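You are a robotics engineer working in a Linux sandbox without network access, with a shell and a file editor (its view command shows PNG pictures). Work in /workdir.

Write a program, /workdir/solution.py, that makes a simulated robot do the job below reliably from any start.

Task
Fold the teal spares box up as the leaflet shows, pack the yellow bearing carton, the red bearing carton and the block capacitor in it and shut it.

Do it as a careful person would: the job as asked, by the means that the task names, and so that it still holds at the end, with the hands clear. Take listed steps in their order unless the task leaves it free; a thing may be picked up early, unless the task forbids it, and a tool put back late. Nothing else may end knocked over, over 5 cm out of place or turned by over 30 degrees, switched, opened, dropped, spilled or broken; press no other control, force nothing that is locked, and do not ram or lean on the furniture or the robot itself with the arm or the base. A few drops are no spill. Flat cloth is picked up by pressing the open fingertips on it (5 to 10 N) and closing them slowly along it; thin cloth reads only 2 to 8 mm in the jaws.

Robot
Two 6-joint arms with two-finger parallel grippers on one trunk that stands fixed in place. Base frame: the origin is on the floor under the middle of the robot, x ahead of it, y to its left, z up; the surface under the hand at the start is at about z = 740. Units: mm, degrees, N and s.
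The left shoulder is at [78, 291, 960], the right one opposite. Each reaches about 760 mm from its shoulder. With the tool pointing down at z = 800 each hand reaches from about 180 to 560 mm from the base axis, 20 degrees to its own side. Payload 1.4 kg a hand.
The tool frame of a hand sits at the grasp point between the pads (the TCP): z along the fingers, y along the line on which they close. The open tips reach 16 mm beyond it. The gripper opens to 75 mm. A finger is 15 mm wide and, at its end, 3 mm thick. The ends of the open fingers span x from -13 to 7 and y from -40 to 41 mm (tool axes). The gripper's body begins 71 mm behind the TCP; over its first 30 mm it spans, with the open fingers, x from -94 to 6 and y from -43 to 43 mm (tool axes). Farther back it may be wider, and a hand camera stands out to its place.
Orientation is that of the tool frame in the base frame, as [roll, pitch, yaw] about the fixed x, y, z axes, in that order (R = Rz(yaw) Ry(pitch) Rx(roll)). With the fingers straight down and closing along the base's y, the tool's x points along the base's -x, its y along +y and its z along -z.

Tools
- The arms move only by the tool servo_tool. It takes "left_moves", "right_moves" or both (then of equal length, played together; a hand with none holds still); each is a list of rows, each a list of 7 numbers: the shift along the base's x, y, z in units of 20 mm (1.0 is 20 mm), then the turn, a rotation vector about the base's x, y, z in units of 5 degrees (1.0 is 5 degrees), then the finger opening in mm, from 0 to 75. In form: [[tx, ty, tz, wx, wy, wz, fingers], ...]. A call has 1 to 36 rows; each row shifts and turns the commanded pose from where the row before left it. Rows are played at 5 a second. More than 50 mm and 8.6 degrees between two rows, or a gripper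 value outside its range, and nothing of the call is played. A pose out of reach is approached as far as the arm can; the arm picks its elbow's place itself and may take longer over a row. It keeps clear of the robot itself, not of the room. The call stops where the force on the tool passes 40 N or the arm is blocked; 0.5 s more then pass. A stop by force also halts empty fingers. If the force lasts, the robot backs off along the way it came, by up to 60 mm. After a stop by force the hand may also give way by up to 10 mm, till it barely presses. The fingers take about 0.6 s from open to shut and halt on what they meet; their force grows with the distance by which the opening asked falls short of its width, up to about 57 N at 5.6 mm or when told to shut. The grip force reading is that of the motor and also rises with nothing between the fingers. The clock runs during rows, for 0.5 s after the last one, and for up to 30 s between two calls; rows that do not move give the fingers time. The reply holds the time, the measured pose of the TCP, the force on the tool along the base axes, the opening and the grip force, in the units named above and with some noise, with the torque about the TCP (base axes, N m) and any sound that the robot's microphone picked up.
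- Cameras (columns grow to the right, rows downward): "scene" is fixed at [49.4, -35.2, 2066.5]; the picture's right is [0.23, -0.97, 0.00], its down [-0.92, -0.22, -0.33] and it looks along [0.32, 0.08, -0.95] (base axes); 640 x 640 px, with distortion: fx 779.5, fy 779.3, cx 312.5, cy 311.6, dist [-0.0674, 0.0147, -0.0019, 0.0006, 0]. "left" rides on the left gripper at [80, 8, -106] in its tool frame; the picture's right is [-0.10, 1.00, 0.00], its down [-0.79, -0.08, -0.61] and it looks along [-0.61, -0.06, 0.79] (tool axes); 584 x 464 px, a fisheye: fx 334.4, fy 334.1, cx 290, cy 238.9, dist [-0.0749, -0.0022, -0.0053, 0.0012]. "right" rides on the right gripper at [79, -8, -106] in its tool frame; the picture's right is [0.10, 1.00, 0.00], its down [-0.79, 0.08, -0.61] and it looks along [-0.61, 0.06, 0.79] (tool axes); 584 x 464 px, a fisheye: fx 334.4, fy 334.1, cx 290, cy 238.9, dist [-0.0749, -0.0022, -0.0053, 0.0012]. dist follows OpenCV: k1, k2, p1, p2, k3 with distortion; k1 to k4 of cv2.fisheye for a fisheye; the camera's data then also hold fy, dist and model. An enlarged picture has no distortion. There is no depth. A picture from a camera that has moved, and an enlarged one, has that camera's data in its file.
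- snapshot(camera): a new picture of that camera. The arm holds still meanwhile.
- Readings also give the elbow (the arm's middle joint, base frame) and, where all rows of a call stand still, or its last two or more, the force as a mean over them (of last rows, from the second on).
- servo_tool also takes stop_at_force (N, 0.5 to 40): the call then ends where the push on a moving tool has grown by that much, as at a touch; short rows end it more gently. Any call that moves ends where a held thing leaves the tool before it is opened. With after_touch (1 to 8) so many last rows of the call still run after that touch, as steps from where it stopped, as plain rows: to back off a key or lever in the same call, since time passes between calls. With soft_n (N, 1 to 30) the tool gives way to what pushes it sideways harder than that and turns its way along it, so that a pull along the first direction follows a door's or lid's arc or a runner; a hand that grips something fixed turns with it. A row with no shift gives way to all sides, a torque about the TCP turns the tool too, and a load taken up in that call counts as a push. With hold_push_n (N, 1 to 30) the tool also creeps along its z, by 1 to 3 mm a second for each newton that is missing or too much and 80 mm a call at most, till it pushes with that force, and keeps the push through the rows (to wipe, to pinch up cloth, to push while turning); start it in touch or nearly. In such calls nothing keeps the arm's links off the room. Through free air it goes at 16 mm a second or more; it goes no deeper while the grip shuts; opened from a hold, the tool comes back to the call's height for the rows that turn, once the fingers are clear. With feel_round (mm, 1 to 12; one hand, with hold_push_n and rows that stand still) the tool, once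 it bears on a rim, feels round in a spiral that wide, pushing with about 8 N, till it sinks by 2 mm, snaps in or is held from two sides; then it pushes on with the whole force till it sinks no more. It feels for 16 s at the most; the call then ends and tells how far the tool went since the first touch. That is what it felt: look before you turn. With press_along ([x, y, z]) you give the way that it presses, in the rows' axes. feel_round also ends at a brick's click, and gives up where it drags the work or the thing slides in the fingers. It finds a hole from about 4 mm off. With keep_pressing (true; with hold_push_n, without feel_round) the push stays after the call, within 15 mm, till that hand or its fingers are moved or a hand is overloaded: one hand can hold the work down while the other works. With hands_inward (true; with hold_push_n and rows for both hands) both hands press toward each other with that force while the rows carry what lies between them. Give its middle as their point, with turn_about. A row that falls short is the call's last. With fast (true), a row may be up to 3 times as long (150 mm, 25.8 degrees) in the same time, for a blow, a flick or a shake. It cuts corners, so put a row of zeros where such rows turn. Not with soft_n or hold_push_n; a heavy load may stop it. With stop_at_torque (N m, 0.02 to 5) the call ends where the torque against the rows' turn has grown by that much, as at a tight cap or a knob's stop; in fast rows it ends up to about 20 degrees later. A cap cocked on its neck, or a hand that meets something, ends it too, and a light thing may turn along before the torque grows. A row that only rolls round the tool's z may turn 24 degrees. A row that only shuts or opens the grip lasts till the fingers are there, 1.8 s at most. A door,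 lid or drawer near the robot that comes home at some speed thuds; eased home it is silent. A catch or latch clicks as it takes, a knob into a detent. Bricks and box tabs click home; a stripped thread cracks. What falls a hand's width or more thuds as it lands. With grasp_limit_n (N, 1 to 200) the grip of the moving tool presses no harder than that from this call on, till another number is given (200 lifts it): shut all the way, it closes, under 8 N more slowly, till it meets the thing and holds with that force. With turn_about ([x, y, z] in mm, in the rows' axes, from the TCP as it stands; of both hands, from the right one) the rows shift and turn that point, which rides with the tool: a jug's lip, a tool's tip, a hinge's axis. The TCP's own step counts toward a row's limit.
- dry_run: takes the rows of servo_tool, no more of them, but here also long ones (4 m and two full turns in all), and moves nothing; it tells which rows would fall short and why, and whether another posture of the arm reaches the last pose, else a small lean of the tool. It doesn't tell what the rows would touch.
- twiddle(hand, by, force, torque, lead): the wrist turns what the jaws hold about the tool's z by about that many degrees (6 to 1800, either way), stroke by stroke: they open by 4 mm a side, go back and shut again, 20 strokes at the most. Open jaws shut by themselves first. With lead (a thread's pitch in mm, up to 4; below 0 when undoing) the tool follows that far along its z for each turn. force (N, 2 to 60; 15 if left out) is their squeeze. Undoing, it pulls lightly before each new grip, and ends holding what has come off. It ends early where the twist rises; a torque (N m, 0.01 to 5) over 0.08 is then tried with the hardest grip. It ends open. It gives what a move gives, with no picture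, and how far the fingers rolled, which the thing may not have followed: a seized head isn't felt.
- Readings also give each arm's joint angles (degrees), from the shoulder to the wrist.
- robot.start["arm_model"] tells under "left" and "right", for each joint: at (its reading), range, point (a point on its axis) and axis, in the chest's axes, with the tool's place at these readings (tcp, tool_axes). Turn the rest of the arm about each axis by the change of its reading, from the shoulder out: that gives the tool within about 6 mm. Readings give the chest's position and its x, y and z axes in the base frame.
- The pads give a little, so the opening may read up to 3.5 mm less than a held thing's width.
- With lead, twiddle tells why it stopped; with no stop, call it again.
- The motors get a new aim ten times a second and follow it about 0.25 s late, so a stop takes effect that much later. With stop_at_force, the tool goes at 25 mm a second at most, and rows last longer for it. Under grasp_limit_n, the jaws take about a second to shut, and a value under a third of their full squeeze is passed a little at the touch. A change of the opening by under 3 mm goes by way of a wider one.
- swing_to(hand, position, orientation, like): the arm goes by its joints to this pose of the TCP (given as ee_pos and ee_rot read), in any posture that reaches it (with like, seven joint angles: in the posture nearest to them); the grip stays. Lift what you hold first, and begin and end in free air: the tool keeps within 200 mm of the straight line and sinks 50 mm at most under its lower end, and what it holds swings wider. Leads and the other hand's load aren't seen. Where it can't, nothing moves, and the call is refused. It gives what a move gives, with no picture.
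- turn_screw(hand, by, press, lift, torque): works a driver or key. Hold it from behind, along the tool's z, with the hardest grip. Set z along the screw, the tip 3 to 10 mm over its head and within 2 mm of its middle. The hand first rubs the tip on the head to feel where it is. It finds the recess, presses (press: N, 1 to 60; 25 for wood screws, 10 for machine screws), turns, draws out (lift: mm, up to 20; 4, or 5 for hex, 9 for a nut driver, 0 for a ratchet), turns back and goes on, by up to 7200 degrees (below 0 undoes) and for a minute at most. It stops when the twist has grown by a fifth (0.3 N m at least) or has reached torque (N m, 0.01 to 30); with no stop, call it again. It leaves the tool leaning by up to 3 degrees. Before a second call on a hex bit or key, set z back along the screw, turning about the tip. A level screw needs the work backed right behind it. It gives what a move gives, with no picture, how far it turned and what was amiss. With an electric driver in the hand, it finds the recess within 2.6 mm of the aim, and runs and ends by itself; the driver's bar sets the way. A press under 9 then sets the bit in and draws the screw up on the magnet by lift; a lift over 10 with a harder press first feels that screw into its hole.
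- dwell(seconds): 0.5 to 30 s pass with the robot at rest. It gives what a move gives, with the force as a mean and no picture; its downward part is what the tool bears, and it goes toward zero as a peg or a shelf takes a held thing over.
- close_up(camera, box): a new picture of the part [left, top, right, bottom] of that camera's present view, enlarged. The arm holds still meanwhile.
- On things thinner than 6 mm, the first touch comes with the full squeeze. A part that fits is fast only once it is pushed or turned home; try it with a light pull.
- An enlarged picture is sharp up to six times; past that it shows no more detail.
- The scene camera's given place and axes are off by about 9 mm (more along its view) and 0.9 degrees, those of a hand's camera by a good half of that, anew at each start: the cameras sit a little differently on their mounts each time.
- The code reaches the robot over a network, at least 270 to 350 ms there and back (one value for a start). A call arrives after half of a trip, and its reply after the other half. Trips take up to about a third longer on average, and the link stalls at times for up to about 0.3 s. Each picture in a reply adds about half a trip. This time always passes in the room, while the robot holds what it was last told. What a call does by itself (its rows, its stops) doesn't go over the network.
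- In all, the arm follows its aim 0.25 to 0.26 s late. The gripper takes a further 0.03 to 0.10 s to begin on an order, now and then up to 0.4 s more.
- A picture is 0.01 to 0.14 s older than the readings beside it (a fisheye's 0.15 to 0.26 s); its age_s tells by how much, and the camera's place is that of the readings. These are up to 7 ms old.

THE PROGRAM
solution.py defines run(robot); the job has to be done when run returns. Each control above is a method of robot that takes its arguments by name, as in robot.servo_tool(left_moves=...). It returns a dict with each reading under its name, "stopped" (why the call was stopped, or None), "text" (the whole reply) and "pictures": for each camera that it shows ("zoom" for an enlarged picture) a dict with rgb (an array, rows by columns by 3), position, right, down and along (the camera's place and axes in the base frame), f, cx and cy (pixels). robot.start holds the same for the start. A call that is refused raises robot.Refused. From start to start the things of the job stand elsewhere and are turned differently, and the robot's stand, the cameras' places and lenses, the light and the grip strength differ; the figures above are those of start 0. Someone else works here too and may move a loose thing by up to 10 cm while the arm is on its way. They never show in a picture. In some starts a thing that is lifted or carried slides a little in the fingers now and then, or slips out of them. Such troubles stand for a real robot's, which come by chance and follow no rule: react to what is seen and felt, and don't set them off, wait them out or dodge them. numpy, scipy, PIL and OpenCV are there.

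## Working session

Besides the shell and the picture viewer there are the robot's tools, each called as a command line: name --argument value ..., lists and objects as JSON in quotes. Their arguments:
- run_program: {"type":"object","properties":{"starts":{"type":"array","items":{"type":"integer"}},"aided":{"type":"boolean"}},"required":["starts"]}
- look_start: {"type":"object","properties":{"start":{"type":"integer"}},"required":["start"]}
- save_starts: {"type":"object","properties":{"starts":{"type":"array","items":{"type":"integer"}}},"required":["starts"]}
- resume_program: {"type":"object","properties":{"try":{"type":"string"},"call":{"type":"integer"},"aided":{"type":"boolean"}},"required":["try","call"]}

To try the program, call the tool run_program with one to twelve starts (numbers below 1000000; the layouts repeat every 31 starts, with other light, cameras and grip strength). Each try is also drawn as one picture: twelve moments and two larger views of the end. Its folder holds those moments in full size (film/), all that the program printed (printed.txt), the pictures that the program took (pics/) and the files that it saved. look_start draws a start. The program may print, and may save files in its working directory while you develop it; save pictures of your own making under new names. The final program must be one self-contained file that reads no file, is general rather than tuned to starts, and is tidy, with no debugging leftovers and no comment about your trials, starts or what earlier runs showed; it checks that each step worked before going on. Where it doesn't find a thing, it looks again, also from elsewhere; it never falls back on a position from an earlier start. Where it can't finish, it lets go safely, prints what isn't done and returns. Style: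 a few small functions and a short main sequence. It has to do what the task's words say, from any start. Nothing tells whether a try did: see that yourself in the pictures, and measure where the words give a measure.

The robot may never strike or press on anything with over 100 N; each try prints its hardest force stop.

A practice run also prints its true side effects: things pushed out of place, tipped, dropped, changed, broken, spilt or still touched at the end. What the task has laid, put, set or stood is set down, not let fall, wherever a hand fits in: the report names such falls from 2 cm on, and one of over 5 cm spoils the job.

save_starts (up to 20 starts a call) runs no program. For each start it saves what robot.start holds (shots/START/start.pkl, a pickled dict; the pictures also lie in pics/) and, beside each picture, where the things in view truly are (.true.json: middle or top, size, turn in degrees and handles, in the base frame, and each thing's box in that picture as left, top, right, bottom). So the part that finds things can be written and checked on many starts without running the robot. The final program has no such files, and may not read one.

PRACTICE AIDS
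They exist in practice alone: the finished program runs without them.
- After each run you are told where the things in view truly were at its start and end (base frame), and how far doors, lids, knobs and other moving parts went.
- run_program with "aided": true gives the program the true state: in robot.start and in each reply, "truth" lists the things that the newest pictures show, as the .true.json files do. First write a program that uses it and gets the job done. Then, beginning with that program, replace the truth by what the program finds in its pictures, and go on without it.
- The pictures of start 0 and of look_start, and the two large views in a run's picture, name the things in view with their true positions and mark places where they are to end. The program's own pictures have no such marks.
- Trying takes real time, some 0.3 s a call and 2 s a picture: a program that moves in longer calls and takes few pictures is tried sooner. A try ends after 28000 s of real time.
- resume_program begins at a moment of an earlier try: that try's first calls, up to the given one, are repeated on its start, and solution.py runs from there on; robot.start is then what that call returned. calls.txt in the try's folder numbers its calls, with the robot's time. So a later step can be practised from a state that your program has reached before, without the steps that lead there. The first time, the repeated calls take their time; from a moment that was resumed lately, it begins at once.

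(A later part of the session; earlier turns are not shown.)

run_program --starts '[124,125,126,127,128,129,130,131,132,133,134,135]' --aided true

```text
start 124: the program ran to its end; ended at 1172 s after 488 calls; force stops 0; side effects: none; picture: runs/041_start124/film.png
truly, at the start (base frame, mm): teal spares box middle [426.0, -35.0, 741.0], turned -70.0 degrees; bearing carton middle [488.0, 198.0, 748.0], turned -161.0 degrees; teal spares box inside top [428.0, -35.0, 743.0], turned -70.0 degrees; bearing carton middle [477.0, 281.0, 748.0], turned 140.0 degrees; block capacitor middle [535.0, -254.0, 750.0], turned 168.0 degrees; teal spares box wall top middle [310.0, -77.0, 741.0], turned to -0.0 degrees (shut 90.0, open 0.0); teal spares box inner wall middle [285.0, -86.0, 741.0], turned to 0.0 degrees (shut 90.0, open 0.0); teal spares box front wall middle [336.0, -68.0, 741.0], turned to -0.0 degrees (shut 90.0, open 0.0); teal spares box right front ear middle [369.0, -163.0, 741.0], turned to -0.0 degrees (shut 90.0, open 0.0); teal spares box left side middle [392.0, 60.0, 741.0], turned to -0.0 degrees (shut 90.0, open 0.0); teal spares box left front ear middle [300.0, 26.0, 741.0], turned to -0.0 degrees (shut 90.0, open 0.0); teal spares box left back ear middle [482.0, 92.0, 741.0], turned to 0.0 degrees (shut 90.0, open 0.0); teal spares box right side middle [460.0, -130.0, 741.0], turned to -0.0 degrees (shut 90.0, open 0.0); teal spares box left lid wing middle [574.0, 114.0, 741.0], turned to 0.0 degrees (shut 90.0, open 0.0); teal spares box back wall middle [516.0, -3.0, 741.0], turned to -0.0 degrees (shut 90.0, open 0.0); teal spares box right back ear middle [550.0, -97.0, 741.0], turned to 0.0 degrees (shut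 90.0, open 0.0)
truly, at the end (base frame, mm): teal spares box middle [367.0, 102.0, 741.0], turned -179.0 degrees; teal spares box inside top [367.0, 100.0, 743.0], turned -179.0 degrees; teal spares box wall top middle [366.0, 170.0, 790.0], turned to 79.7 degrees (shut 90.0, open 0.0); teal spares box front wall middle [366.0, 174.0, 766.0], turned to 89.5 degrees (shut 90.0, open 0.0); teal spares box right front ear middle [319.0, 170.0, 766.0], turned to 89.6 degrees (shut 90.0, open 0.0); teal spares box inner wall middle [366.0, 167.0, 767.0], turned to 99.3 degrees (shut 90.0, open 0.0); teal spares box lid flap middle [366.0, 162.0, 768.0], turned to 86.3 degrees (shut 90.0, open 0.0); teal spares box lid middle [367.0, 95.0, 789.0], turned to 93.3 degrees (shut 90.0, open 0.0); teal spares box right lid wing middle [296.0, 96.0, 770.0], turned to 93.3 degrees (shut 90.0, open 0.0); teal spares box right side middle [290.0, 101.0, 766.0], turned to 89.3 degrees (shut 90.0, open 0.0); teal spares box left lid wing middle [438.0, 98.0, 770.0], turned to 92.7 degrees (shut 90.0, open 0.0); teal spares box left side middle [444.0, 103.0, 766.0], turned to 89.3 degrees (shut 90.0, open 0.0); teal spares box right back ear middle [318.0, 33.0, 766.0], turned to 89.5 degrees (shut 90.0, open 0.0); teal spares box back wall middle [368.0, 29.0, 766.0], turned to 87.4 degrees (shut 90.0, open 0.0); teal spares box left back ear middle [418.0, 34.0, 766.0], turned to 89.4 degrees (shut 90.0, open 0.0); box leaflet middle [712.0, 352.0, 873.0], turned -88.0 degrees
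truly, parts that move: teal spares box wall top turns from 90 (shut) to 0 (open) degrees: -0 at the start, -0.2 to 97 on the way, 79.7 at the end; teal spares box inner wall turns from 90 (shut) to 0 (open) degrees: 0 at the start, 0 to 111 on the way, 99.3 at the end; teal spares box front wall turns from 90 (shut) to 0 (open) degrees: -0 at the start, -2.5 to 90.7 on the way, 89.5 at the end; teal spares box right front ear turns from 90 (shut) to 0 (open) degrees: -0 at the start, -18.5 to 155.4 on the way, 89.6 at the end; teal spares box left side turns from 90 (shut) to 0 (open) degrees: -0 at the start, -0.1 to 144.2 on the way, 89.3 at the end; teal spares box left front ear turns from 90 (shut) to 0 (open) degrees: -0 at the start, -22.5 to 153.5 on the way, 89.6 at the end; teal spares box left back ear turns from 90 (shut) to 0 (open) degrees: 0 at the start, -22.5 to 155.6 on the way, 89.4 at the end; teal spares box right side turns from 90 (shut) to 0 (open) degrees: -0 at the start, -0 to 142.7 on the way, 89.3 at the end

start 125: the program ran to its end; ended at 1076 s after 449 calls; force stops 0; side effects: none; picture: runs/041_start125/film.png
truly, at the start (base frame, mm): teal spares box middle [337.0, -52.0, 741.0], turned 176.0 degrees; bearing carton middle [315.0, 234.0, 748.0], turned -95.0 degrees; teal spares box inside top [337.0, -53.0, 743.0], turned 176.0 degrees; bearing carton middle [486.0, 214.0, 748.0], turned -85.0 degrees; block capacitor middle [556.0, -289.0, 750.0], turned -105.0 degrees; teal spares box inner wall middle [347.0, 98.0, 741.0], turned to 0.0 degrees (shut 90.0, open 0.0); teal spares box wall top middle [345.0, 71.0, 741.0], turned to -0.0 degrees (shut 90.0, open 0.0); teal spares box front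 wall middle [343.0, 44.0, 741.0], turned to -0.0 degrees (shut 90.0, open 0.0); teal spares box right front ear middle [243.0, 52.0, 741.0], turned to -0.0 degrees (shut 90.0, open 0.0); teal spares box back wall middle [331.0, -147.0, 741.0], turned to -0.0 degrees (shut 90.0, open 0.0); teal spares box left front ear middle [444.0, 39.0, 741.0], turned to -0.0 degrees (shut 90.0, open 0.0); teal spares box right back ear middle [231.0, -140.0, 741.0], turned to 0.0 degrees (shut 90.0, open 0.0); teal spares box lid middle [325.0, -237.0, 741.0], turned to 0.0 degrees (shut 90.0, open 0.0); teal spares box right side middle [237.0, -45.0, 741.0], turned to -0.0 degrees (shut 90.0, open 0.0); teal spares box right lid wing middle [235.0, -235.0, 741.0], turned to 0.0 degrees (shut 90.0, open 0.0); teal spares box left back ear middle [431.0, -153.0, 741.0], turned to 0.0 degrees (shut 90.0, open 0.0)
truly, at the end (base frame, mm): teal spares box middle [360.0, 92.0, 741.0], turned -175.0 degrees; teal spares box inside top [360.0, 90.0, 743.0], turned -175.0 degrees; bearing carton middle [391.0, 111.0, 751.0], turned 6.0 degrees; teal spares box wall top middle [354.0, 160.0, 790.0], turned to 86.3 degrees (shut 90.0, open 0.0); teal spares box front wall middle [353.0, 163.0, 766.0], turned to 89.4 degrees (shut 90.0, open 0.0); teal spares box inner wall middle [354.0, 156.0, 766.0], turned to 92.9 degrees (shut 90.0, open 0.0); teal spares box right front ear middle [307.0, 155.0, 766.0], turned to 89.6 degrees (shut 90.0, open 0.0); teal spares box lid flap middle [355.0, 152.0, 766.0], turned to 85.6 degrees (shut 90.0, open 0.0); teal spares box left front ear middle [401.0, 164.0, 766.0], turned to 89.6 degrees (shut 90.0, open 0.0); teal spares box lid middle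 [361.0, 85.0, 788.0], turned to 94.1 degrees (shut 90.0, open 0.0); teal spares box right side middle [284.0, 84.0, 766.0], turned to 89.5 degrees (shut 90.0, open 0.0); teal spares box right lid wing middle [290.0, 80.0, 769.0], turned to 94.0 degrees (shut 90.0, open 0.0); teal spares box left side middle [437.0, 99.0, 766.0], turned to 89.5 degrees (shut 90.0, open 0.0); teal spares box right back ear middle [317.0, 19.0, 766.0], turned to 89.4 degrees (shut 90.0, open 0.0); teal spares box back wall middle [367.0, 19.0, 766.0], turned to 87.5 degrees (shut 90.0, open 0.0); teal spares box left back ear middle [416.0, 28.0, 766.0], turned to 89.6 degrees (shut 90.0, open 0.0)
truly, parts that move: teal spares box inner wall turns from 90 (shut) to 0 (open) degrees: 0 at the start, 0 to 110.5 on the way, 92.9 at the end; teal spares box wall top turns from 90 (shut) to 0 (open) degrees: -0 at the start, -0.3 to 97.5 on the way, 86.3 at the end; teal spares box front wall turns from 90 (shut) to 0 (open) degrees: -0 at the start, -1.3 to 90.6 on the way, 89.4 at the end; teal spares box right front ear turns from 90 (shut) to 0 (open) degrees: -0 at the start, -17.7 to 155.8 on the way, 89.6 at the end; teal spares box back wall turns from 90 (shut) to 0 (open) degrees: -0 at the start, -1.6 to 89.3 on the way, 87.5 at the end; teal spares box left front ear turns from 90 (shut) to 0 (open) degrees: -0 at the start, -27.4 to 152 on the way, 89.6 at the end; teal spares box right back ear turns from 90 (shut) to 0 (open) degrees: 0 at the start, -17.7 to 155.4 on the way, 89.4 at the end; teal spares box lid turns from 90 (shut) to 0 (open) degrees: 0 at the start, -0.3 to 94.1 on the way, 94.1 at the end

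start 126: the program ran to its end; ended at 1562 s after 506 calls; force stops 0; side effects: none; picture: runs/041_start126/film.png
truly, at the start (base frame, mm): teal spares box middle [372.0, -83.0, 741.0], turned -165.0 degrees; bearing carton middle [370.0, 264.0, 748.0], turned -143.0 degrees; teal spares box inside top [373.0, -85.0, 743.0], turned -165.0 degrees; bearing carton middle [503.0, 168.0, 748.0], turned -81.0 degrees; block capacitor middle [595.0, -90.0, 750.0], turned 53.0 degrees; teal spares box right side middle [275.0, -109.0, 741.0], turned to -0.0 degrees (shut 90.0, open 0.0); teal spares box front wall middle [347.0, 9.0, 741.0], turned to -0.0 degrees (shut 90.0, open 0.0); teal spares box right front ear middle [250.0, -15.0, 741.0], turned to -0.0 degrees (shut 90.0, open 0.0); teal spares box wall top middle [340.0, 36.0, 741.0], turned to -0.0 degrees (shut 90.0, open 0.0); teal spares box back wall middle [398.0, -175.0, 741.0], turned to -0.0 degrees (shut 90.0, open 0.0); teal spares box right back ear middle [300.0, -201.0, 741.0], turned to 0.0 degrees (shut 90.0, open 0.0); teal spares box left side middle [470.0, -57.0, 741.0], turned to -0.0 degrees (shut 90.0, open 0.0); teal spares box inner wall middle [333.0, 62.0, 741.0], turned to 0.0 degrees (shut 90.0, open 0.0); teal spares box left front ear middle [444.0, 37.0, 741.0], turned to -0.0 degrees (shut 90.0, open 0.0); teal spares box left back ear middle [494.0, -148.0, 741.0], turned to 0.0 degrees (shut 90.0, open 0.0); teal spares box lid middle [421.0, -263.0, 741.0], turned to 0.0 degrees (shut 90.0, open 0.0)
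truly, at the end (base frame, mm): teal spares box middle [378.0, 155.0, 741.0], turned -176.0 degrees; bearing carton middle [350.0, 166.0, 751.0], turned -86.0 degrees; teal spares box inside top [379.0, 153.0, 743.0], turned -176.0 degrees; bearing carton middle [409.0, 175.0, 751.0], turned -84.0 degrees; block capacitor middle [387.0, 121.0, 753.0], turned -167.0 degrees; teal spares box wall top middle [373.0, 223.0, 790.0], turned to 83.4 degrees (shut 90.0, open 0.0); teal spares box front wall middle [373.0, 227.0, 766.0], turned to 89.4 degrees (shut 90.0, open 0.0); teal spares box inner wall middle [373.0, 220.0, 767.0], turned to 95.7 degrees (shut 90.0, open 0.0); teal spares box right side middle [302.0, 149.0, 766.0], turned to 89.7 degrees (shut 90.0, open 0.0); teal spares box left side middle [455.0, 161.0, 766.0], turned to 89.1 degrees (shut 90.0, open 0.0); teal spares box lid flap middle [385.0, 64.0, 917.0], turned to 65.7 degrees (shut 90.0, open 0.0); teal spares box right lid wing middle [313.0, 61.0, 846.0], turned to 88.6 degrees (shut 90.0, open 0.0); teal spares box right back ear middle [334.0, 84.0, 766.0], turned to 91.9 degrees (shut 90.0, open 0.0); teal spares box lid middle [387.0, 48.0, 842.0], turned to 43.2 degrees (shut 90.0, open 0.0); teal spares box left lid wing middle [458.0, 72.0, 846.0], turned to 87.0 degrees (shut 90.0, open 0.0); teal spares box left back ear middle [433.0, 92.0, 766.0], turned to 91.6 degrees (shut 90.0, open 0.0)
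truly, parts that move: teal spares box right side turns from 90 (shut) to 0 (open) degrees: -0 at the start, -0 to 143.6 on the way, 89.7 at the end; teal spares box front wall turns from 90 (shut) to 0 (open) degrees: -0 at the start, -2.8 to 90.6 on the way, 89.4 at the end; teal spares box right front ear turns from 90 (shut) to 0 (open) degrees: -0 at the start, -21.1 to 155.6 on the way, 89.6 at the end; teal spares box wall top turns from 90 (shut) to 0 (open) degrees: -0 at the start, -0.3 to 97.5 on the way, 83.4 at the end; teal spares box back wall turns from 90 (shut) to 0 (open) degrees: -0 at the start, -0.9 to 88 on the way, 74.5 at the end; teal spares box right back ear turns from 90 (shut) to 0 (open) degrees: 0 at the start, -18.9 to 155.4 on the way, 91.9 at the end; teal spares box left side turns from 90 (shut) to 0 (open) degrees: -0 at the start, -0 to 145.3 on the way, 89.1 at the end; teal spares box inner wall turns from 90 (shut) to 0 (open) degrees: 0 at the start, 0 to 111 on the way, 95.7 at the end

start 127: the program ran to its end; ended at 1076 s after 456 calls; force stops 0; side effects: none; picture: runs/041_start127/film.png
truly, at the start (base frame, mm): teal spares box middle [350.0, -139.0, 741.0], turned -38.0 degrees; bearing carton middle [588.0, 133.0, 748.0], turned 49.0 degrees; teal spares box inside top [351.0, -138.0, 743.0], turned -38.0 degrees; bearing carton middle [298.0, 204.0, 748.0], turned 45.0 degrees; block capacitor middle [705.0, -292.0, 750.0], turned -10.0 degrees; teal spares box left lid wing middle [394.0, 66.0, 741.0], turned to 0.0 degrees (shut 90.0, open 0.0); teal spares box front wall middle [291.0, -215.0, 741.0], turned to -0.0 degrees (shut 90.0, open 0.0); teal spares box left back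 ear middle [329.0, -2.0, 741.0], turned to 0.0 degrees (shut 90.0, open 0.0); teal spares box wall top middle [275.0, -237.0, 741.0], turned to -0.0 degrees (shut 90.0, open 0.0); teal spares box left side middle [270.0, -78.0, 741.0], turned to -0.0 degrees (shut 90.0, open 0.0); teal spares box left front ear middle [211.0, -155.0, 741.0], turned to -0.0 degrees (shut 90.0, open 0.0); teal spares box inner wall middle [258.0, -258.0, 741.0], turned to 0.0 degrees (shut 90.0, open 0.0); teal spares box right side middle [430.0, -201.0, 741.0], turned to -0.0 degrees (shut 90.0, open 0.0); teal spares box right front ear middle [370.0, -278.0, 741.0], turned to -0.0 degrees (shut 90.0, open 0.0); teal spares box back wall middle [408.0, -63.0, 741.0], turned to -0.0 degrees (shut 90.0, open 0.0); teal spares box lid middle [464.0, 8.0, 741.0], turned to 0.0 degrees (shut 90.0, open 0.0)
truly, at the end (base frame, mm): teal spares box middle [363.0, 93.0, 741.0], turned -172.0 degrees; bearing carton middle [332.0, 103.0, 751.0], turned 98.0 degrees; teal spares box inside top [363.0, 91.0, 743.0], turned -172.0 degrees; bearing carton middle [388.0, 121.0, 751.0], turned 101.0 degrees; teal spares box wall top middle [353.0, 161.0, 790.0], turned to 86.0 degrees (shut 90.0, open 0.0); teal spares box front wall middle [353.0, 164.0, 766.0], turned to 89.4 degrees (shut 90.0, open 0.0); teal spares box inner wall middle [354.0, 157.0, 766.0], turned to 93.2 degrees (shut 90.0, open 0.0); teal spares box lid flap middle [355.0, 153.0, 767.0], turned to 86.1 degrees (shut 90.0, open 0.0); teal spares box left front ear middle [400.0, 167.0, 766.0], turned to 89.6 degrees (shut 90.0, open 0.0); teal spares box lid middle [364.0, 86.0, 788.0], turned to 93.6 degrees (shut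 90.0, open 0.0); teal spares box right lid wing middle [293.0, 79.0, 770.0], turned to 93.3 degrees (shut 90.0, open 0.0); teal spares box right side middle [287.0, 83.0, 766.0], turned to 89.5 degrees (shut 90.0, open 0.0); teal spares box left side middle [439.0, 103.0, 766.0], turned to 89.4 degrees (shut 90.0, open 0.0); teal spares box right back ear middle [323.0, 18.0, 766.0], turned to 89.4 degrees (shut 90.0, open 0.0); teal spares box back wall middle [372.0, 21.0, 766.0], turned to 87.5 degrees (shut 90.0, open 0.0); teal spares box left back ear middle [421.0, 32.0, 766.0], turned to 89.5 degrees (shut 90.0, open 0.0)
truly, parts that move: teal spares box left lid wing turns from 90 (shut) to 0 (open) degrees: 0 at the start, 0 to 172 on the way, 96.3 at the end; teal spares box front wall turns from 90 (shut) to 0 (open) degrees: -0 at the start, -0.4 to 90.6 on the way, 89.4 at the end; teal spares box left back ear turns from 90 (shut) to 0 (open) degrees: 0 at the start, -25.2 to 152.7 on the way, 89.5 at the end; teal spares box wall top turns from 90 (shut) to 0 (open) degrees: -0 at the start, -0.2 to 97.5 on the way, 86 at the end; teal spares box left side turns from 90 (shut) to 0 (open) degrees: -0 at the start, -0.1 to 145.3 on the way, 89.4 at the end; teal spares box left front ear turns from 90 (shut) to 0 (open) degrees: -0 at the start, -25.3 to 154.5 on the way, 89.6 at the end; teal spares box inner wall turns from 90 (shut) to 0 (open) degrees: 0 at the start, 0 to 111 on the way, 93.2 at the end; teal spares box right side turns from 90 (shut) to 0 (open) degrees: -0 at the start, -0.1 to 143.6 on the way, 89.5 at the end

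start 128: the program ran to its end; ended at 1416 s after 524 calls; force stops 2, the hardest at 40 N; side effects: none; picture: runs/041_start128/film.png
truly, at the start (base frame, mm): teal spares box middle [298.0, 12.0, 741.0], turned -89.0 degrees; bearing carton middle [424.0, 192.0, 748.0], turned 143.0 degrees; teal spares box inside top [300.0, 12.0, 743.0], turned -89.0 degrees; bearing carton middle [545.0, 183.0, 748.0], turned 20.0 degrees; block capacitor middle [391.0, -162.0, 750.0], turned -67.0 degrees; teal spares box right side middle [300.0, -89.0, 741.0], turned to -0.0 degrees (shut 90.0, open 0.0); teal spares box right back ear middle [395.0, -87.0, 741.0], turned to 0.0 degrees (shut 90.0, open 0.0); teal spares box right front ear middle [203.0, -91.0, 741.0], turned to -0.0 degrees (shut 90.0, open 0.0); teal spares box left side middle [297.0, 112.0, 741.0], turned to -0.0 degrees (shut 90.0, open 0.0); teal spares box back wall middle [394.0, 13.0, 741.0], turned to -0.0 degrees (shut 90.0, open 0.0); teal spares box left back ear middle [392.0, 114.0, 741.0], turned to 0.0 degrees (shut 90.0, open 0.0); teal spares box front wall middle [203.0, 10.0, 741.0], turned to -0.0 degrees (shut 90.0, open 0.0); teal spares box right lid wing middle [489.0, -75.0, 741.0], turned to 0.0 degrees (shut 90.0, open 0.0); teal spares box left front ear middle [199.0, 110.0, 741.0], turned to -0.0 degrees (shut 90.0, open 0.0); teal spares box wall top middle [175.0, 9.0, 741.0], turned to -0.0 degrees (shut 90.0, open 0.0); teal spares box lid middle [485.0, 15.0, 741.0], turned to 0.0 degrees (shut 90.0, open 0.0)
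truly, at the end (base frame, mm): teal spares box middle [381.0, 192.0, 741.0], turned 180.0 degrees; bearing carton middle [349.0, 209.0, 751.0], turned -180.0 degrees; teal spares box inside top [381.0, 190.0, 743.0], turned 180.0 degrees; bearing carton middle [411.0, 216.0, 751.0], turned -88.0 degrees; block capacitor middle [386.0, 153.0, 753.0], turned 6.0 degrees; teal spares box wall top middle [381.0, 261.0, 790.0], turned to 86.2 degrees (shut 90.0, open 0.0); teal spares box right front ear middle [333.0, 260.0, 766.0], turned to 89.6 degrees (shut 90.0, open 0.0); teal spares box front wall middle [381.0, 264.0, 766.0], turned to 89.4 degrees (shut 90.0, open 0.0); teal spares box inner wall middle [381.0, 257.0, 766.0], turned to 93.0 degrees (shut 90.0, open 0.0); teal spares box right side middle [304.0, 192.0, 766.0], turned to 89.4 degrees (shut 90.0, open 0.0); teal spares box lid flap middle [381.0, 120.0, 918.0], turned to 64.9 degrees (shut 90.0, open 0.0); teal spares box right lid wing middle [309.0, 114.0, 846.0], turned to 90.1 degrees (shut 90.0, open 0.0); teal spares box right back ear middle [331.0, 125.0, 766.0], turned to 91.8 degrees (shut 90.0, open 0.0); teal spares box lid middle [381.0, 96.0, 845.0], turned to 44.7 degrees (shut 90.0, open 0.0); teal spares box left side middle [457.0, 192.0, 766.0], turned to 89.5 degrees (shut 90.0, open 0.0); teal spares box left lid wing middle [449.0, 114.0, 846.0], turned to 100.6 degrees (shut 90.0, open 0.0)
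truly, parts that move: teal spares box right side turns from 90 (shut) to 0 (open) degrees: -0 at the start, -0 to 143.3 on the way, 89.4 at the end; teal spares box right back ear turns from 90 (shut) to 0 (open) degrees: 0 at the start, -18.5 to 155.1 on the way, 91.8 at the end; teal spares box right front ear turns from 90 (shut) to 0 (open) degrees: -0 at the start, -20.2 to 155.7 on the way, 89.6 at the end; teal spares box left side turns from 90 (shut) to 0 (open) degrees: -0 at the start, -0.1 to 146.6 on the way, 89.5 at the end; teal spares box back wall turns from 90 (shut) to 0 (open) degrees: -0 at the start, -1.2 to 88.8 on the way, 45.3 at the end; teal spares box left back ear turns from 90 (shut) to 0 (open) degrees: 0 at the start, -27.9 to 155.4 on the way, 91.7 at the end; teal spares box front wall turns from 90 (shut) to 0 (open) degrees: -0 at the start, -2.5 to 90.6 on the way, 89.4 at the end; teal spares box right lid wing turns from 90 (shut) to 0 (open) degrees: 0 at the start, 0 to 172 on the way, 90.1 at the end

start 129: the program ran to its end; ended at 1066 s after 446 calls; force stops 1, the hardest at 40 N; side effects: none; picture: runs/041_start129/film.png
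truly, at the start (base frame, mm): teal spares box middle [311.0, 77.0, 741.0], turned -117.0 degrees; bearing carton middle [379.0, 251.0, 748.0], turned 69.0 degrees; teal spares box inside top [312.0, 76.0, 743.0], turned -117.0 degrees; bearing carton middle [510.0, 153.0, 748.0], turned -88.0 degrees; block capacitor middle [515.0, -318.0, 750.0], turned -54.0 degrees; teal spares box right side middle [265.0, -13.0, 741.0], turned to -0.0 degrees (shut 90.0, open 0.0); teal spares box left side middle [357.0, 166.0, 741.0], turned to -0.0 degrees (shut 90.0, open 0.0); teal spares box right back ear middle [350.0, -56.0, 741.0], turned to 0.0 degrees (shut 90.0, open 0.0); teal spares box left front ear middle [270.0, 210.0, 741.0], turned to -0.0 degrees (shut 90.0, open 0.0); teal spares box left back ear middle [441.0, 123.0, 741.0], turned to 0.0 degrees (shut 90.0, open 0.0); teal spares box right front ear middle [178.0, 31.0, 741.0], turned to -0.0 degrees (shut 90.0, open 0.0); teal spares box back wall middle [396.0, 33.0, 741.0], turned to -0.0 degrees (shut 90.0, open 0.0); teal spares box right lid wing middle [438.0, -90.0, 741.0], turned to 0.0 degrees (shut 90.0, open 0.0); teal spares box front wall middle [226.0, 120.0, 741.0], turned to -0.0 degrees (shut 90.0, open 0.0); teal spares box wall top middle [201.0, 133.0, 741.0], turned to -0.0 degrees (shut 90.0, open 0.0); teal spares box inner wall middle [177.0, 145.0, 741.0], turned to 0.0 degrees (shut 90.0, open 0.0)
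truly, at the end (base frame, mm): teal spares box middle [363.0, 92.0, 741.0], turned -173.0 degrees; teal spares box inside top [363.0, 90.0, 743.0], turned -173.0 degrees; teal spares box wall top middle [354.0, 160.0, 790.0], turned to 85.6 degrees (shut 90.0, open 0.0); teal spares box front wall middle [354.0, 163.0, 766.0], turned to 89.4 degrees (shut 90.0, open 0.0); teal spares box inner wall middle [355.0, 156.0, 766.0], turned to 93.5 degrees (shut 90.0, open 0.0); teal spares box right front ear middle [307.0, 154.0, 766.0], turned to 89.6 degrees (shut 90.0, open 0.0); teal spares box lid flap middle [355.0, 152.0, 766.0], turned to 85.5 degrees (shut 90.0, open 0.0); teal spares box left front ear middle [402.0, 165.0, 766.0], turned to 89.6 degrees (shut 90.0, open 0.0); teal spares box lid middle [364.0, 85.0, 787.0], turned to 94.2 degrees (shut 90.0, open 0.0); teal spares box right side middle [287.0, 82.0, 766.0], turned to 89.6 degrees (shut 90.0, open 0.0); teal spares box right lid wing middle [293.0, 79.0, 769.0], turned to 95.2 degrees (shut 90.0, open 0.0); teal spares box left side middle [439.0, 101.0, 766.0], turned to 89.5 degrees (shut 90.0, open 0.0); teal spares box left lid wing middle [434.0, 96.0, 769.0], turned to 93.3 degrees (shut 90.0, open 0.0); teal spares box right back ear middle [322.0, 18.0, 766.0], turned to 89.4 degrees (shut 90.0, open 0.0); teal spares box back wall middle [372.0, 20.0, 766.0], turned to 87.5 degrees (shut 90.0, open 0.0); teal spares box left back ear middle [420.0, 30.0, 766.0], turned to 89.6 degrees (shut 90.0, open 0.0)
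truly, parts that move: teal spares box right side turns from 90 (shut) to 0 (open) degrees: -0 at the start, -0 to 144 on the way, 89.6 at the end; teal spares box left side turns from 90 (shut) to 0 (open) degrees: -0 at the start, -0 to 145.8 on the way, 89.5 at the end; teal spares box right back ear turns from 90 (shut) to 0 (open) degrees: 0 at the start, -20.1 to 155.6 on the way, 89.4 at the end; teal spares box left front ear turns from 90 (shut) to 0 (open) degrees: -0 at the start, -26.8 to 152.4 on the way, 89.6 at the end; teal spares box left back ear turns from 90 (shut) to 0 (open) degrees: 0 at the start, -26.8 to 155.6 on the way, 89.6 at the end; teal spares box right front ear turns from 90 (shut) to 0 (open) degrees: -0 at the start, -22 to 155.1 on the way, 89.6 at the end; teal spares box back wall turns from 90 (shut) to 0 (open) degrees: -0 at the start, -2.4 to 89.1 on the way, 87.5 at the end; teal spares box right lid wing turns from 90 (shut) to 0 (open) degrees: 0 at the start, 0 to 172 on the way, 95.2 at the end

start 130: the program ran to its end; ended at 1433 s after 485 calls; force stops 0; side effects: none; picture: runs/041_start130/film.png
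truly, at the start (base frame, mm): teal spares box middle [363.0, -48.0, 741.0], turned -108.0 degrees; bearing carton middle [486.0, 194.0, 748.0], turned -75.0 degrees; teal spares box inside top [364.0, -49.0, 743.0], turned -108.0 degrees; bearing carton middle [450.0, 261.0, 748.0], turned -13.0 degrees; block capacitor middle [470.0, -304.0, 750.0], turned 48.0 degrees; teal spares box right side middle [331.0, -144.0, 741.0], turned to -0.0 degrees (shut 90.0, open 0.0); teal spares box right front ear middle [238.0, -113.0, 741.0], turned to -0.0 degrees (shut 90.0, open 0.0); teal spares box front wall middle [272.0, -18.0, 741.0], turned to -0.0 degrees (shut 90.0, open 0.0); teal spares box right back ear middle [421.0, -173.0, 741.0], turned to 0.0 degrees (shut 90.0, open 0.0); teal spares box wall top middle [246.0, -9.0, 741.0], turned to -0.0 degrees (shut 90.0, open 0.0); teal spares box back wall middle [454.0, -78.0, 741.0], turned to -0.0 degrees (shut 90.0, open 0.0); teal spares box inner wall middle [220.0, -1.0, 741.0], turned to 0.0 degrees (shut 90.0, open 0.0); teal spares box left side middle [394.0, 48.0, 741.0], turned to -0.0 degrees (shut 90.0, open 0.0); teal spares box left front ear middle [302.0, 78.0, 741.0], turned to -0.0 degrees (shut 90.0, open 0.0); teal spares box right lid wing middle [514.0, -193.0, 741.0], turned to 0.0 degrees (shut 90.0, open 0.0); teal spares box left back ear middle [485.0, 17.0, 741.0], turned to 0.0 degrees (shut 90.0, open 0.0)
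truly, at the end (base frame, mm): teal spares box middle [402.0, 207.0, 741.0], turned 176.0 degrees; bearing carton middle [377.0, 216.0, 751.0], turned 0.0 degrees; teal spares box inside top [402.0, 205.0, 743.0], turned 176.0 degrees; bearing carton middle [438.0, 220.0, 751.0], turned 2.0 degrees; block capacitor middle [408.0, 168.0, 753.0], turned -169.0 degrees; teal spares box wall top middle [407.0, 275.0, 790.0], turned to 82.9 degrees (shut 90.0, open 0.0); teal spares box right front ear middle [359.0, 278.0, 766.0], turned to 89.6 degrees (shut 90.0, open 0.0); teal spares box front wall middle [407.0, 278.0, 766.0], turned to 89.4 degrees (shut 90.0, open 0.0); teal spares box inner wall middle [407.0, 271.0, 767.0], turned to 96.2 degrees (shut 90.0, open 0.0); teal spares box right side middle [325.0, 212.0, 766.0], turned to 88.9 degrees (shut 90.0, open 0.0); teal spares box right back ear middle [347.0, 143.0, 766.0], turned to 91.9 degrees (shut 90.0, open 0.0); teal spares box right lid wing middle [323.0, 96.0, 832.0], turned to 93.7 degrees (shut 90.0, open 0.0); teal spares box left side middle [479.0, 201.0, 766.0], turned to 88.9 degrees (shut 90.0, open 0.0); teal spares box left back ear middle [447.0, 136.0, 766.0], turned to 90.9 degrees (shut 90.0, open 0.0); teal spares box lid middle [393.0, 74.0, 824.0], turned to 52.3 degrees (shut 90.0, open 0.0); teal spares box back wall middle [395.0, 113.0, 751.0], turned to 22.6 degrees (shut 90.0, open 0.0)
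truly, parts that move: teal spares box right side turns from 90 (shut) to 0 (open) degrees: -0 at the start, -0 to 142.8 on the way, 88.9 at the end; teal spares box right front ear turns from 90 (shut) to 0 (open) degrees: -0 at the start, -18.7 to 155.5 on the way, 89.6 at the end; teal spares box front wall turns from 90 (shut) to 0 (open) degrees: -0 at the start, -4 to 90.6 on the way, 89.4 at the end; teal spares box right back ear turns from 90 (shut) to 0 (open) degrees: 0 at the start, -17.7 to 155.4 on the way, 91.9 at the end; teal spares box wall top turns from 90 (shut) to 0 (open) degrees: -0 at the start, -0.3 to 97.5 on the way, 82.9 at the end; teal spares box back wall turns from 90 (shut) to 0 (open) degrees: -0 at the start, -1.3 to 88.5 on the way, 22.6 at the end; teal spares box inner wall turns from 90 (shut) to 0 (open) degrees: 0 at the start, 0 to 111.4 on the way, 96.2 at the end; teal spares box left side turns from 90 (shut) to 0 (open) degrees: -0 at the start, -0 to 146.2 on the way, 88.9 at the end

start 131: the program ran to its end; ended at 1253 s after 495 calls; force stops 0; side effects: none; picture: runs/041_start131/film.png
truly, at the start (base frame, mm): teal spares box middle [367.0, 101.0, 741.0], turned -76.0 degrees; bearing carton middle [366.0, 276.0, 748.0], turned 158.0 degrees; teal spares box inside top [368.0, 101.0, 743.0], turned -76.0 degrees; bearing carton middle [508.0, 351.0, 748.0], turned 60.0 degrees; block capacitor middle [449.0, -144.0, 750.0], turned 140.0 degrees; teal spares box right front ear middle [296.0, -20.0, 741.0], turned to -0.0 degrees (shut 90.0, open 0.0); teal spares box wall top middle [247.0, 72.0, 741.0], turned to -0.0 degrees (shut 90.0, open 0.0); teal spares box front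 wall middle [274.0, 78.0, 741.0], turned to -0.0 degrees (shut 90.0, open 0.0); teal spares box inner wall middle [221.0, 65.0, 741.0], turned to -0.0 degrees (shut 90.0, open 0.0); teal spares box right side middle [391.0, 3.0, 741.0], turned to -0.0 degrees (shut 90.0, open 0.0); teal spares box left side middle [343.0, 199.0, 741.0], turned to -0.0 degrees (shut 90.0, open 0.0); teal spares box left front ear middle [248.0, 175.0, 741.0], turned to -0.0 degrees (shut 90.0, open 0.0); teal spares box right back ear middle [483.0, 26.0, 741.0], turned to 0.0 degrees (shut 90.0, open 0.0); teal spares box left back ear middle [435.0, 221.0, 741.0], turned to 0.0 degrees (shut 90.0, open 0.0); teal spares box back wall middle [460.0, 124.0, 741.0], turned to -0.0 degrees (shut 90.0, open 0.0); teal spares box left lid wing middle [529.0, 234.0, 741.0], turned to 0.0 degrees (shut 90.0, open 0.0)
truly, at the end (base frame, mm): teal spares box middle [351.0, 122.0, 741.0], turned -176.0 degrees; teal spares box inside top [351.0, 120.0, 743.0], turned -176.0 degrees; teal spares box wall top middle [346.0, 190.0, 790.0], turned to 81.8 degrees (shut 90.0, open 0.0); teal spares box front wall middle [346.0, 194.0, 766.0], turned to 89.5 degrees (shut 90.0, open 0.0); teal spares box right front ear middle [299.0, 187.0, 766.0], turned to 89.6 degrees (shut 90.0, open 0.0); teal spares box inner wall middle [346.0, 187.0, 767.0], turned to 97.3 degrees (shut 90.0, open 0.0); teal spares box lid flap middle [347.0, 182.0, 767.0], turned to 85.9 degrees (shut 90.0, open 0.0); teal spares box lid middle [351.0, 115.0, 788.0], turned to 93.9 degrees (shut 90.0, open 0.0); teal spares box right lid wing middle [280.0, 112.0, 770.0], turned to 92.6 degrees (shut 90.0, open 0.0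); teal spares box right side middle [274.0, 117.0, 766.0], turned to 89.4 degrees (shut 90.0, open 0.0); teal spares box left lid wing middle [422.0, 123.0, 770.0], turned to 94.4 degrees (shut 90.0, open 0.0); teal spares box left side middle [427.0, 127.0, 766.0], turned to 89.5 degrees (shut 90.0, open 0.0); teal spares box right back ear middle [306.0, 50.0, 766.0], turned to 89.5 degrees (shut 90.0, open 0.0); teal spares box back wall middle [356.0, 50.0, 766.0], turned to 87.5 degrees (shut 90.0, open 0.0)
truly, parts that move: teal spares box right front ear turns from 90 (shut) to 0 (open) degrees: -0 at the start, -18.4 to 155.2 on the way, 89.6 at the end; teal spares box wall top turns from 90 (shut) to 0 (open) degrees: -0 at the start, -0.3 to 97.6 on the way, 81.8 at the end; teal spares box front wall turns from 90 (shut) to 0 (open) degrees: -0 at the start, -1.9 to 90.7 on the way, 89.5 at the end; teal spares box inner wall turns from 90 (shut) to 0 (open) degrees: -0 at the start, -0 to 110.8 on the way, 97.3 at the end; teal spares box right side turns from 90 (shut) to 0 (open) degrees: -0 at the start, -0.1 to 142.7 on the way, 89.4 at the end; teal spares box left side turns from 90 (shut) to 0 (open) degrees: -0 at the start, -0 to 145.7 on the way, 89.5 at the end; teal spares box left front ear turns from 90 (shut) to 0 (open) degrees: -0 at the start, -26.6 to 155.8 on the way, 89.6 at the end; teal spares box right back ear turns from 90 (shut) to 0 (open) degrees: 0 at the start, -18 to 155.3 on the way, 89.5 at the end

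start 132: the program ran to its end; ended at 1009 s after 443 calls; force stops 2, the hardest at 40 N; side effects: none; picture: runs/041_start132/film.png
truly, at the start (base frame, mm): teal spares box middle [490.0, -126.0, 741.0], turned 10.0 degrees; bearing carton middle [505.0, 255.0, 748.0], turned 77.0 degrees; teal spares box inside top [490.0, -124.0, 743.0], turned 10.0 degrees; bearing carton middle [604.0, 102.0, 748.0], turned 28.0 degrees; block capacitor middle [397.0, -317.0, 750.0], turned -80.0 degrees; teal spares box left lid wing middle [370.0, 46.0, 741.0], turned to 0.0 degrees (shut 90.0, open 0.0); teal spares box left front ear middle [407.0, -239.0, 741.0], turned to -0.0 degrees (shut 90.0, open 0.0); teal spares box left side middle [391.0, -143.0, 741.0], turned to -0.0 degrees (shut 90.0, open 0.0); teal spares box left back ear middle [375.0, -49.0, 741.0], turned to 0.0 degrees (shut 90.0, open 0.0); teal spares box lid flap middle [445.0, 142.0, 741.0], turned to 0.0 degrees (shut 90.0, open 0.0); teal spares box lid middle [459.0, 58.0, 741.0], turned to 0.0 degrees (shut 90.0, open 0.0); teal spares box front wall middle [506.0, -220.0, 741.0], turned to -0.0 degrees (shut 90.0, open 0.0); teal spares box wall top middle [511.0, -247.0, 741.0], turned to -0.0 degrees (shut 90.0, open 0.0); teal spares box inner wall middle [515.0, -274.0, 741.0], turned to 0.0 degrees (shut 90.0, open 0.0); teal spares box back wall middle [474.0, -32.0, 741.0], turned to -0.0 degrees (shut 90.0, open 0.0); teal spares box right lid wing middle [548.0, 76.0, 741.0], turned to 0.0 degrees (shut 90.0, open 0.0)
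truly, at the end (base frame, mm): teal spares box middle [336.0, 92.0, 741.0], turned -173.0 degrees; bearing carton middle [304.0, 103.0, 751.0], turned 11.0 degrees; bearing carton middle [359.0, 112.0, 751.0], turned -83.0 degrees; teal spares box wall top middle [328.0, 160.0, 790.0], turned to 86.1 degrees (shut 90.0, open 0.0); teal spares box front wall middle [328.0, 164.0, 766.0], turned to 89.4 degrees (shut 90.0, open 0.0); teal spares box inner wall middle [329.0, 157.0, 766.0], turned to 93.0 degrees (shut 90.0, open 0.0); teal spares box lid flap middle [329.0, 152.0, 768.0], turned to 86.4 degrees (shut 90.0, open 0.0); teal spares box lid middle [337.0, 85.0, 789.0], turned to 93.3 degrees (shut 90.0, open 0.0); teal spares box right lid wing middle [267.0, 79.0, 771.0], turned to 94.0 degrees (shut 90.0, open 0.0); teal spares box right side middle [260.0, 83.0, 766.0], turned to 89.3 degrees (shut 90.0, open 0.0); teal spares box left lid wing middle [407.0, 97.0, 771.0], turned to 96.1 degrees (shut 90.0, open 0.0); teal spares box left side middle [413.0, 102.0, 766.0], turned to 89.3 degrees (shut 90.0, open 0.0); teal spares box right back ear middle [296.0, 18.0, 766.0], turned to 89.4 degrees (shut 90.0, open 0.0); teal spares box back wall middle [345.0, 20.0, 766.0], turned to 87.4 degrees (shut 90.0, open 0.0); box leaflet middle [753.0, 239.0, 873.0], turned -90.0 degrees
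truly, parts that move: teal spares box left lid wing turns from 90 (shut) to 0 (open) degrees: 0 at the start, 0 to 172 on the way, 96.1 at the end; teal spares box left front ear turns from 90 (shut) to 0 (open) degrees: -0 at the start, -27.9 to 153.7 on the way, 89.6 at the end; teal spares box left side turns from 90 (shut) to 0 (open) degrees: -0 at the start, -0.1 to 146.5 on the way, 89.3 at the end; teal spares box left back ear turns from 90 (shut) to 0 (open) degrees: 0 at the start, -27.9 to 155.1 on the way, 89.5 at the end; teal spares box lid flap turns from 90 (shut) to 0 (open) degrees: 0 at the start, 0 to 107.1 on the way, 86.4 at the end; teal spares box lid turns from 90 (shut) to 0 (open) degrees: 0 at the start, -0.1 to 93.3 on the way, 93.3 at the end; teal spares box front wall turns from 90 (shut) to 0 (open) degrees: -0 at the start, -2 to 90.6 on the way, 89.4 at the end; teal spares box wall top turns from 90 (shut) to 0 (open) degrees: -0 at the start, -0.3 to 97.4 on the way, 86.1 at the end

start 133: the program ran to its end; ended at 857 s after 369 calls; force stops 0; side effects: none; picture: runs/041_start133/film.png
truly, at the start (base frame, mm): teal spares box middle [306.0, -44.0, 741.0], turned -174.0 degrees; bearing carton middle [220.0, 192.0, 748.0], turned -89.0 degrees; teal spares box inside top [306.0, -45.0, 743.0], turned -174.0 degrees; bearing carton middle [538.0, 162.0, 748.0], turned 14.0 degrees; block capacitor middle [430.0, -473.0, 750.0], turned 19.0 degrees; teal spares box inner wall middle [290.0, 106.0, 741.0], turned to 0.0 degrees (shut 90.0, open 0.0); teal spares box wall top middle [293.0, 79.0, 741.0], turned to -0.0 degrees (shut 90.0, open 0.0); teal spares box left lid wing middle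 [415.0, -223.0, 741.0], turned to 0.0 degrees (shut 90.0, open 0.0); teal spares box lid middle [325.0, -229.0, 741.0], turned to 0.0 degrees (shut 90.0, open 0.0); teal spares box front wall middle [296.0, 52.0, 741.0], turned to -0.0 degrees (shut 90.0, open 0.0); teal spares box lid flap middle [334.0, -314.0, 741.0], turned to 0.0 degrees (shut 90.0, open 0.0); teal spares box left front ear middle [396.0, 64.0, 741.0], turned to -0.0 degrees (shut 90.0, open 0.0); teal spares box back wall middle [316.0, -139.0, 741.0], turned to -0.0 degrees (shut 90.0, open 0.0); teal spares box left back ear middle [416.0, -128.0, 741.0], turned to 0.0 degrees (shut 90.0, open 0.0); teal spares box right front ear middle [196.0, 43.0, 741.0], turned to -0.0 degrees (shut 90.0, open 0.0); teal spares box right lid wing middle [236.0, -241.0, 741.0], turned to 0.0 degrees (shut 90.0, open 0.0)
truly, at the end (base frame, mm): teal spares box middle [357.0, 80.0, 742.0], turned -172.0 degrees; bearing carton middle [306.0, 320.0, 748.0], turned -85.0 degrees; teal spares box inside top [357.0, 79.0, 743.0], turned -172.0 degrees; bearing carton middle [538.0, 162.0, 748.0], turned 14.0 degrees; block capacitor middle [430.0, -473.0, 750.0], turned 19.0 degrees; teal spares box wall top middle [347.0, 148.0, 790.0], turned to 88.0 degrees (shut 90.0, open 0.0); teal spares box front wall middle [347.0, 152.0, 766.0], turned to 89.4 degrees (shut 90.0, open 0.0); teal spares box inner wall middle [348.0, 144.0, 766.0], turned to 91.1 degrees (shut 90.0, open 0.0); teal spares box lid flap middle [394.0, -189.0, 742.0], turned to 0.7 degrees (shut 90.0, open 0.0); teal spares box right lid wing middle [294.0, -119.0, 744.0], turned to 8.7 degrees (shut 90.0, open 0.0); teal spares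 box lid middle [382.0, -104.0, 741.0], turned to 0.0 degrees (shut 90.0, open 0.0); teal spares box right side middle [281.0, 70.0, 766.0], turned to 89.5 degrees (shut 90.0, open 0.0); teal spares box left side middle [433.0, 91.0, 766.0], turned to 89.8 degrees (shut 90.0, open 0.0); teal spares box left lid wing middle [452.0, -98.0, 759.0], turned to 97.7 degrees (shut 90.0, open 0.0); teal spares box left back ear middle [415.0, 19.0, 766.0], turned to 89.0 degrees (shut 90.0, open 0.0); teal spares box right back ear middle [317.0, 4.0, 766.0], turned to 86.5 degrees (shut 90.0, open 0.0)
truly, parts that move: teal spares box inner wall turns from 90 (shut) to 0 (open) degrees: 0 at the start, 0 to 110.7 on the way, 91.1 at the end; teal spares box wall top turns from 90 (shut) to 0 (open) degrees: -0 at the start, -0.3 to 97.5 on the way, 88 at the end; teal spares box left lid wing turns from 90 (shut) to 0 (open) degrees: 0 at the start, 0 to 172 on the way, 97.7 at the end; teal spares box lid turns from 90 (shut) to 0 (open) degrees: 0 at the start, -0.3 to 0.5 on the way, 0 at the end; teal spares box front wall turns from 90 (shut) to 0 (open) degrees: -0 at the start, -4.3 to 90.6 on the way, 89.4 at the end; teal spares box lid flap turns from 90 (shut) to 0 (open) degrees: 0 at the start, 0 to 0.7 on the way, 0.7 at the end; teal spares box left front ear turns from 90 (shut) to 0 (open) degrees: -0 at the start, -27.9 to 153.2 on the way, 89.6 at the end; teal spares box back wall turns from 90 (shut) to 0 (open) degrees: -0 at the start, -0.9 to 1.2 on the way, -0 at the end

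start 134: the program ran to its end; ended at 942 s after 403 calls; force stops 0; side effects: none; picture: runs/041_start134/film.png
truly, at the start (base frame, mm): teal spares box middle [460.0, 64.0, 741.0], turned -154.0 degrees; bearing carton middle [610.0, 295.0, 748.0], turned -73.0 degrees; teal spares box inside top [461.0, 62.0, 743.0], turned -154.0 degrees; bearing carton middle [472.0, 277.0, 748.0], turned -136.0 degrees; block capacitor middle [399.0, -334.0, 750.0], turned -139.0 degrees; teal spares box right back ear middle [412.0, -66.0, 741.0], turned to 0.0 degrees (shut 90.0, open 0.0); teal spares box right side middle [370.0, 19.0, 741.0], turned to -0.0 degrees (shut 90.0, open 0.0); teal spares box right lid wing middle [463.0, -146.0, 741.0], turned to 0.0 degrees (shut 90.0, open 0.0); teal spares box inner wall middle [394.0, 199.0, 741.0], turned to 0.0 degrees (shut 90.0, open 0.0); teal spares box wall top middle [406.0, 174.0, 741.0], turned to -0.0 degrees (shut 90.0, open 0.0); teal spares box right front ear middle [327.0, 107.0, 741.0], turned to -0.0 degrees (shut 90.0, open 0.0); teal spares box front wall middle [418.0, 150.0, 741.0], turned to -0.0 degrees (shut 90.0, open 0.0); teal spares box back wall middle [503.0, -22.0, 741.0], turned to -0.0 degrees (shut 90.0, open 0.0); teal spares box lid middle [543.0, -103.0, 741.0], turned to 0.0 degrees (shut 90.0, open 0.0); teal spares box left front ear middle [508.0, 196.0, 741.0], turned to -0.0 degrees (shut 90.0, open 0.0); teal spares box lid flap middle [581.0, -180.0, 741.0], turned to 0.0 degrees (shut 90.0, open 0.0)
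truly, at the end (base frame, mm): teal spares box middle [367.0, 85.0, 741.0], turned -171.0 degrees; bearing carton middle [334.0, 96.0, 751.0], turned -170.0 degrees; teal spares box inside top [367.0, 83.0, 743.0], turned -171.0 degrees; bearing carton middle [391.0, 106.0, 751.0], turned 99.0 degrees; teal spares box wall top middle [356.0, 153.0, 790.0], turned to 85.4 degrees (shut 90.0, open 0.0); teal spares box front wall middle [356.0, 156.0, 766.0], turned to 89.4 degrees (shut 90.0, open 0.0); teal spares box inner wall middle [357.0, 149.0, 766.0], turned to 93.7 degrees (shut 90.0, open 0.0); teal spares box right front ear middle [309.0, 145.0, 766.0], turned to 89.6 degrees (shut 90.0, open 0.0); teal spares box lid flap middle [357.0, 145.0, 767.0], turned to 86.0 degrees (shut 90.0, open 0.0); teal spares box lid middle [368.0, 78.0, 788.0], turned to 93.7 degrees (shut 90.0, open 0.0); teal spares box right lid wing middle [298.0, 70.0, 770.0], turned to 94.1 degrees (shut 90.0, open 0.0); teal spares box right side middle [291.0, 73.0, 766.0], turned to 89.4 degrees (shut 90.0, open 0.0); teal spares box left lid wing middle [437.0, 92.0, 770.0], turned to 95.7 degrees (shut 90.0, open 0.0); teal spares box left side middle [443.0, 97.0, 766.0], turned to 89.4 degrees (shut 90.0, open 0.0); teal spares box right back ear middle [328.0, 10.0, 766.0], turned to 89.4 degrees (shut 90.0, open 0.0); teal spares box back wall middle [378.0, 13.0, 766.0], turned to 87.5 degrees (shut 90.0, open 0.0)
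truly, parts that move: teal spares box right back ear turns from 90 (shut) to 0 (open) degrees: 0 at the start, -18.4 to 155.2 on the way, 89.4 at the end; teal spares box right side turns from 90 (shut) to 0 (open) degrees: -0 at the start, -0 to 143.1 on the way, 89.4 at the end; teal spares box right lid wing turns from 90 (shut) to 0 (open) degrees: 0 at the start, 0 to 172 on the way, 94.1 at the end; teal spares box inner wall turns from 90 (shut) to 0 (open) degrees: 0 at the start, 0 to 111 on the way, 93.7 at the end; teal spares box wall top turns from 90 (shut) to 0 (open) degrees: -0 at the start, -0.2 to 97.5 on the way, 85.4 at the end; teal spares box right front ear turns from 90 (shut) to 0 (open) degrees: -0 at the start, -19.6 to 155 on the way, 89.6 at the end; teal spares box front wall turns from 90 (shut) to 0 (open) degrees: -0 at the start, -2.8 to 90.6 on the way, 89.4 at the end; teal spares box back wall turns from 90 (shut) to 0 (open) degrees: -0 at the start, -0.8 to 88.7 on the way, 87.5 at the end

start 135: the program ran to its end; ended at 845 s after 363 calls; force stops 0; side effects: none; picture: runs/041_start135/film.png
truly, at the start (base frame, mm): teal spares box middle [301.0, -67.0, 741.0], turned -87.0 degrees; bearing carton middle [217.0, 287.0, 748.0], turned -35.0 degrees; teal spares box inside top [303.0, -67.0, 743.0], turned -87.0 degrees; bearing carton middle [518.0, 201.0, 748.0], turned 47.0 degrees; block capacitor middle [539.0, -318.0, 750.0], turned -1.0 degrees; teal spares box right side middle [306.0, -168.0, 741.0], turned to -0.0 degrees (shut 90.0, open 0.0); teal spares box right front ear middle [209.0, -172.0, 741.0], turned to -0.0 degrees (shut 90.0, open 0.0); teal spares box left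 side middle [296.0, 33.0, 741.0], turned to -0.0 degrees (shut 90.0, open 0.0); teal spares box right back ear middle [401.0, -163.0, 741.0], turned to 0.0 degrees (shut 90.0, open 0.0); teal spares box front wall middle [206.0, -72.0, 741.0], turned to -0.0 degrees (shut 90.0, open 0.0); teal spares box left back ear middle [391.0, 38.0, 741.0], turned to 0.0 degrees (shut 90.0, open 0.0); teal spares box back wall middle [397.0, -62.0, 741.0], turned to -0.0 degrees (shut 90.0, open 0.0); teal spares box wall top middle [178.0, -73.0, 741.0], turned to -0.0 degrees (shut 90.0, open 0.0); teal spares box left front ear middle [199.0, 28.0, 741.0], turned to -0.0 degrees (shut 90.0, open 0.0); teal spares box inner wall middle [151.0, -75.0, 741.0], turned to 0.0 degrees (shut 90.0, open 0.0); teal spares box right lid wing middle [495.0, -148.0, 741.0], turned to 0.0 degrees (shut 90.0, open 0.0)
truly, at the end (base frame, mm): teal spares box middle [351.0, 77.0, 742.0], turned -174.0 degrees; bearing carton middle [217.0, 287.0, 748.0], turned -35.0 degrees; teal spares box inside top [351.0, 75.0, 743.0], turned -174.0 degrees; bearing carton middle [518.0, 201.0, 748.0], turned 47.0 degrees; block capacitor middle [487.0, -392.0, 750.0], turned 81.0 degrees; teal spares box right front ear middle [297.0, 140.0, 766.0], turned to 89.6 degrees (shut 90.0, open 0.0); teal spares box lid flap middle [377.0, -182.0, 759.0], turned to 66.6 degrees (shut 90.0, open 0.0); teal spares box wall top middle [345.0, 145.0, 790.0], turned to 86.5 degrees (shut 90.0, open 0.0); teal spares box front wall middle [344.0, 148.0, 766.0], turned to 89.4 degrees (shut 90.0, open 0.0); teal spares box inner wall middle [345.0, 141.0, 766.0], turned to 92.6 degrees (shut 90.0, open 0.0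); teal spares box right lid wing middle [300.0, -118.0, 759.0], turned to 96.5 degrees (shut 90.0, open 0.0); teal spares box left front ear middle [392.0, 150.0, 766.0], turned to 89.6 degrees (shut 90.0, open 0.0); teal spares box right side middle [275.0, 69.0, 766.0], turned to 89.6 degrees (shut 90.0, open 0.0); teal spares box lid middle [369.0, -109.0, 741.0], turned to 0.0 degrees (shut 90.0, open 0.0); teal spares box left lid wing middle [440.0, -105.0, 760.0], turned to 95.6 degrees (shut 90.0, open 0.0); teal spares box left side middle [428.0, 84.0, 766.0], turned to 89.5 degrees (shut 90.0, open 0.0)
truly, parts that move: teal spares box right side turns from 90 (shut) to 0 (open) degrees: -0 at the start, -0 to 143.6 on the way, 89.6 at the end; teal spares box right front ear turns from 90 (shut) to 0 (open) degrees: -0 at the start, -21.1 to 155.4 on the way, 89.6 at the end; teal spares box left side turns from 90 (shut) to 0 (open) degrees: -0 at the start, -0.1 to 145.4 on the way, 89.5 at the end; teal spares box right back ear turns from 90 (shut) to 0 (open) degrees: 0 at the start, -19 to 155.6 on the way, 88.7 at the end; teal spares box front wall turns from 90 (shut) to 0 (open) degrees: -0 at the start, -0.8 to 90.6 on the way, 89.4 at the end; teal spares box left back ear turns from 90 (shut) to 0 (open) degrees: 0 at the start, -25.7 to 151.8 on the way, 87.3 at the end; teal spares box back wall turns from 90 (shut) to 0 (open) degrees: -0 at the start, -4.3 to 1.2 on the way, -0.1 at the end; teal spares box wall top turns from 90 (shut) to 0 (open) degrees: -0 at the start, -0.2 to 97.6 on the way, 86.5 at the end
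```

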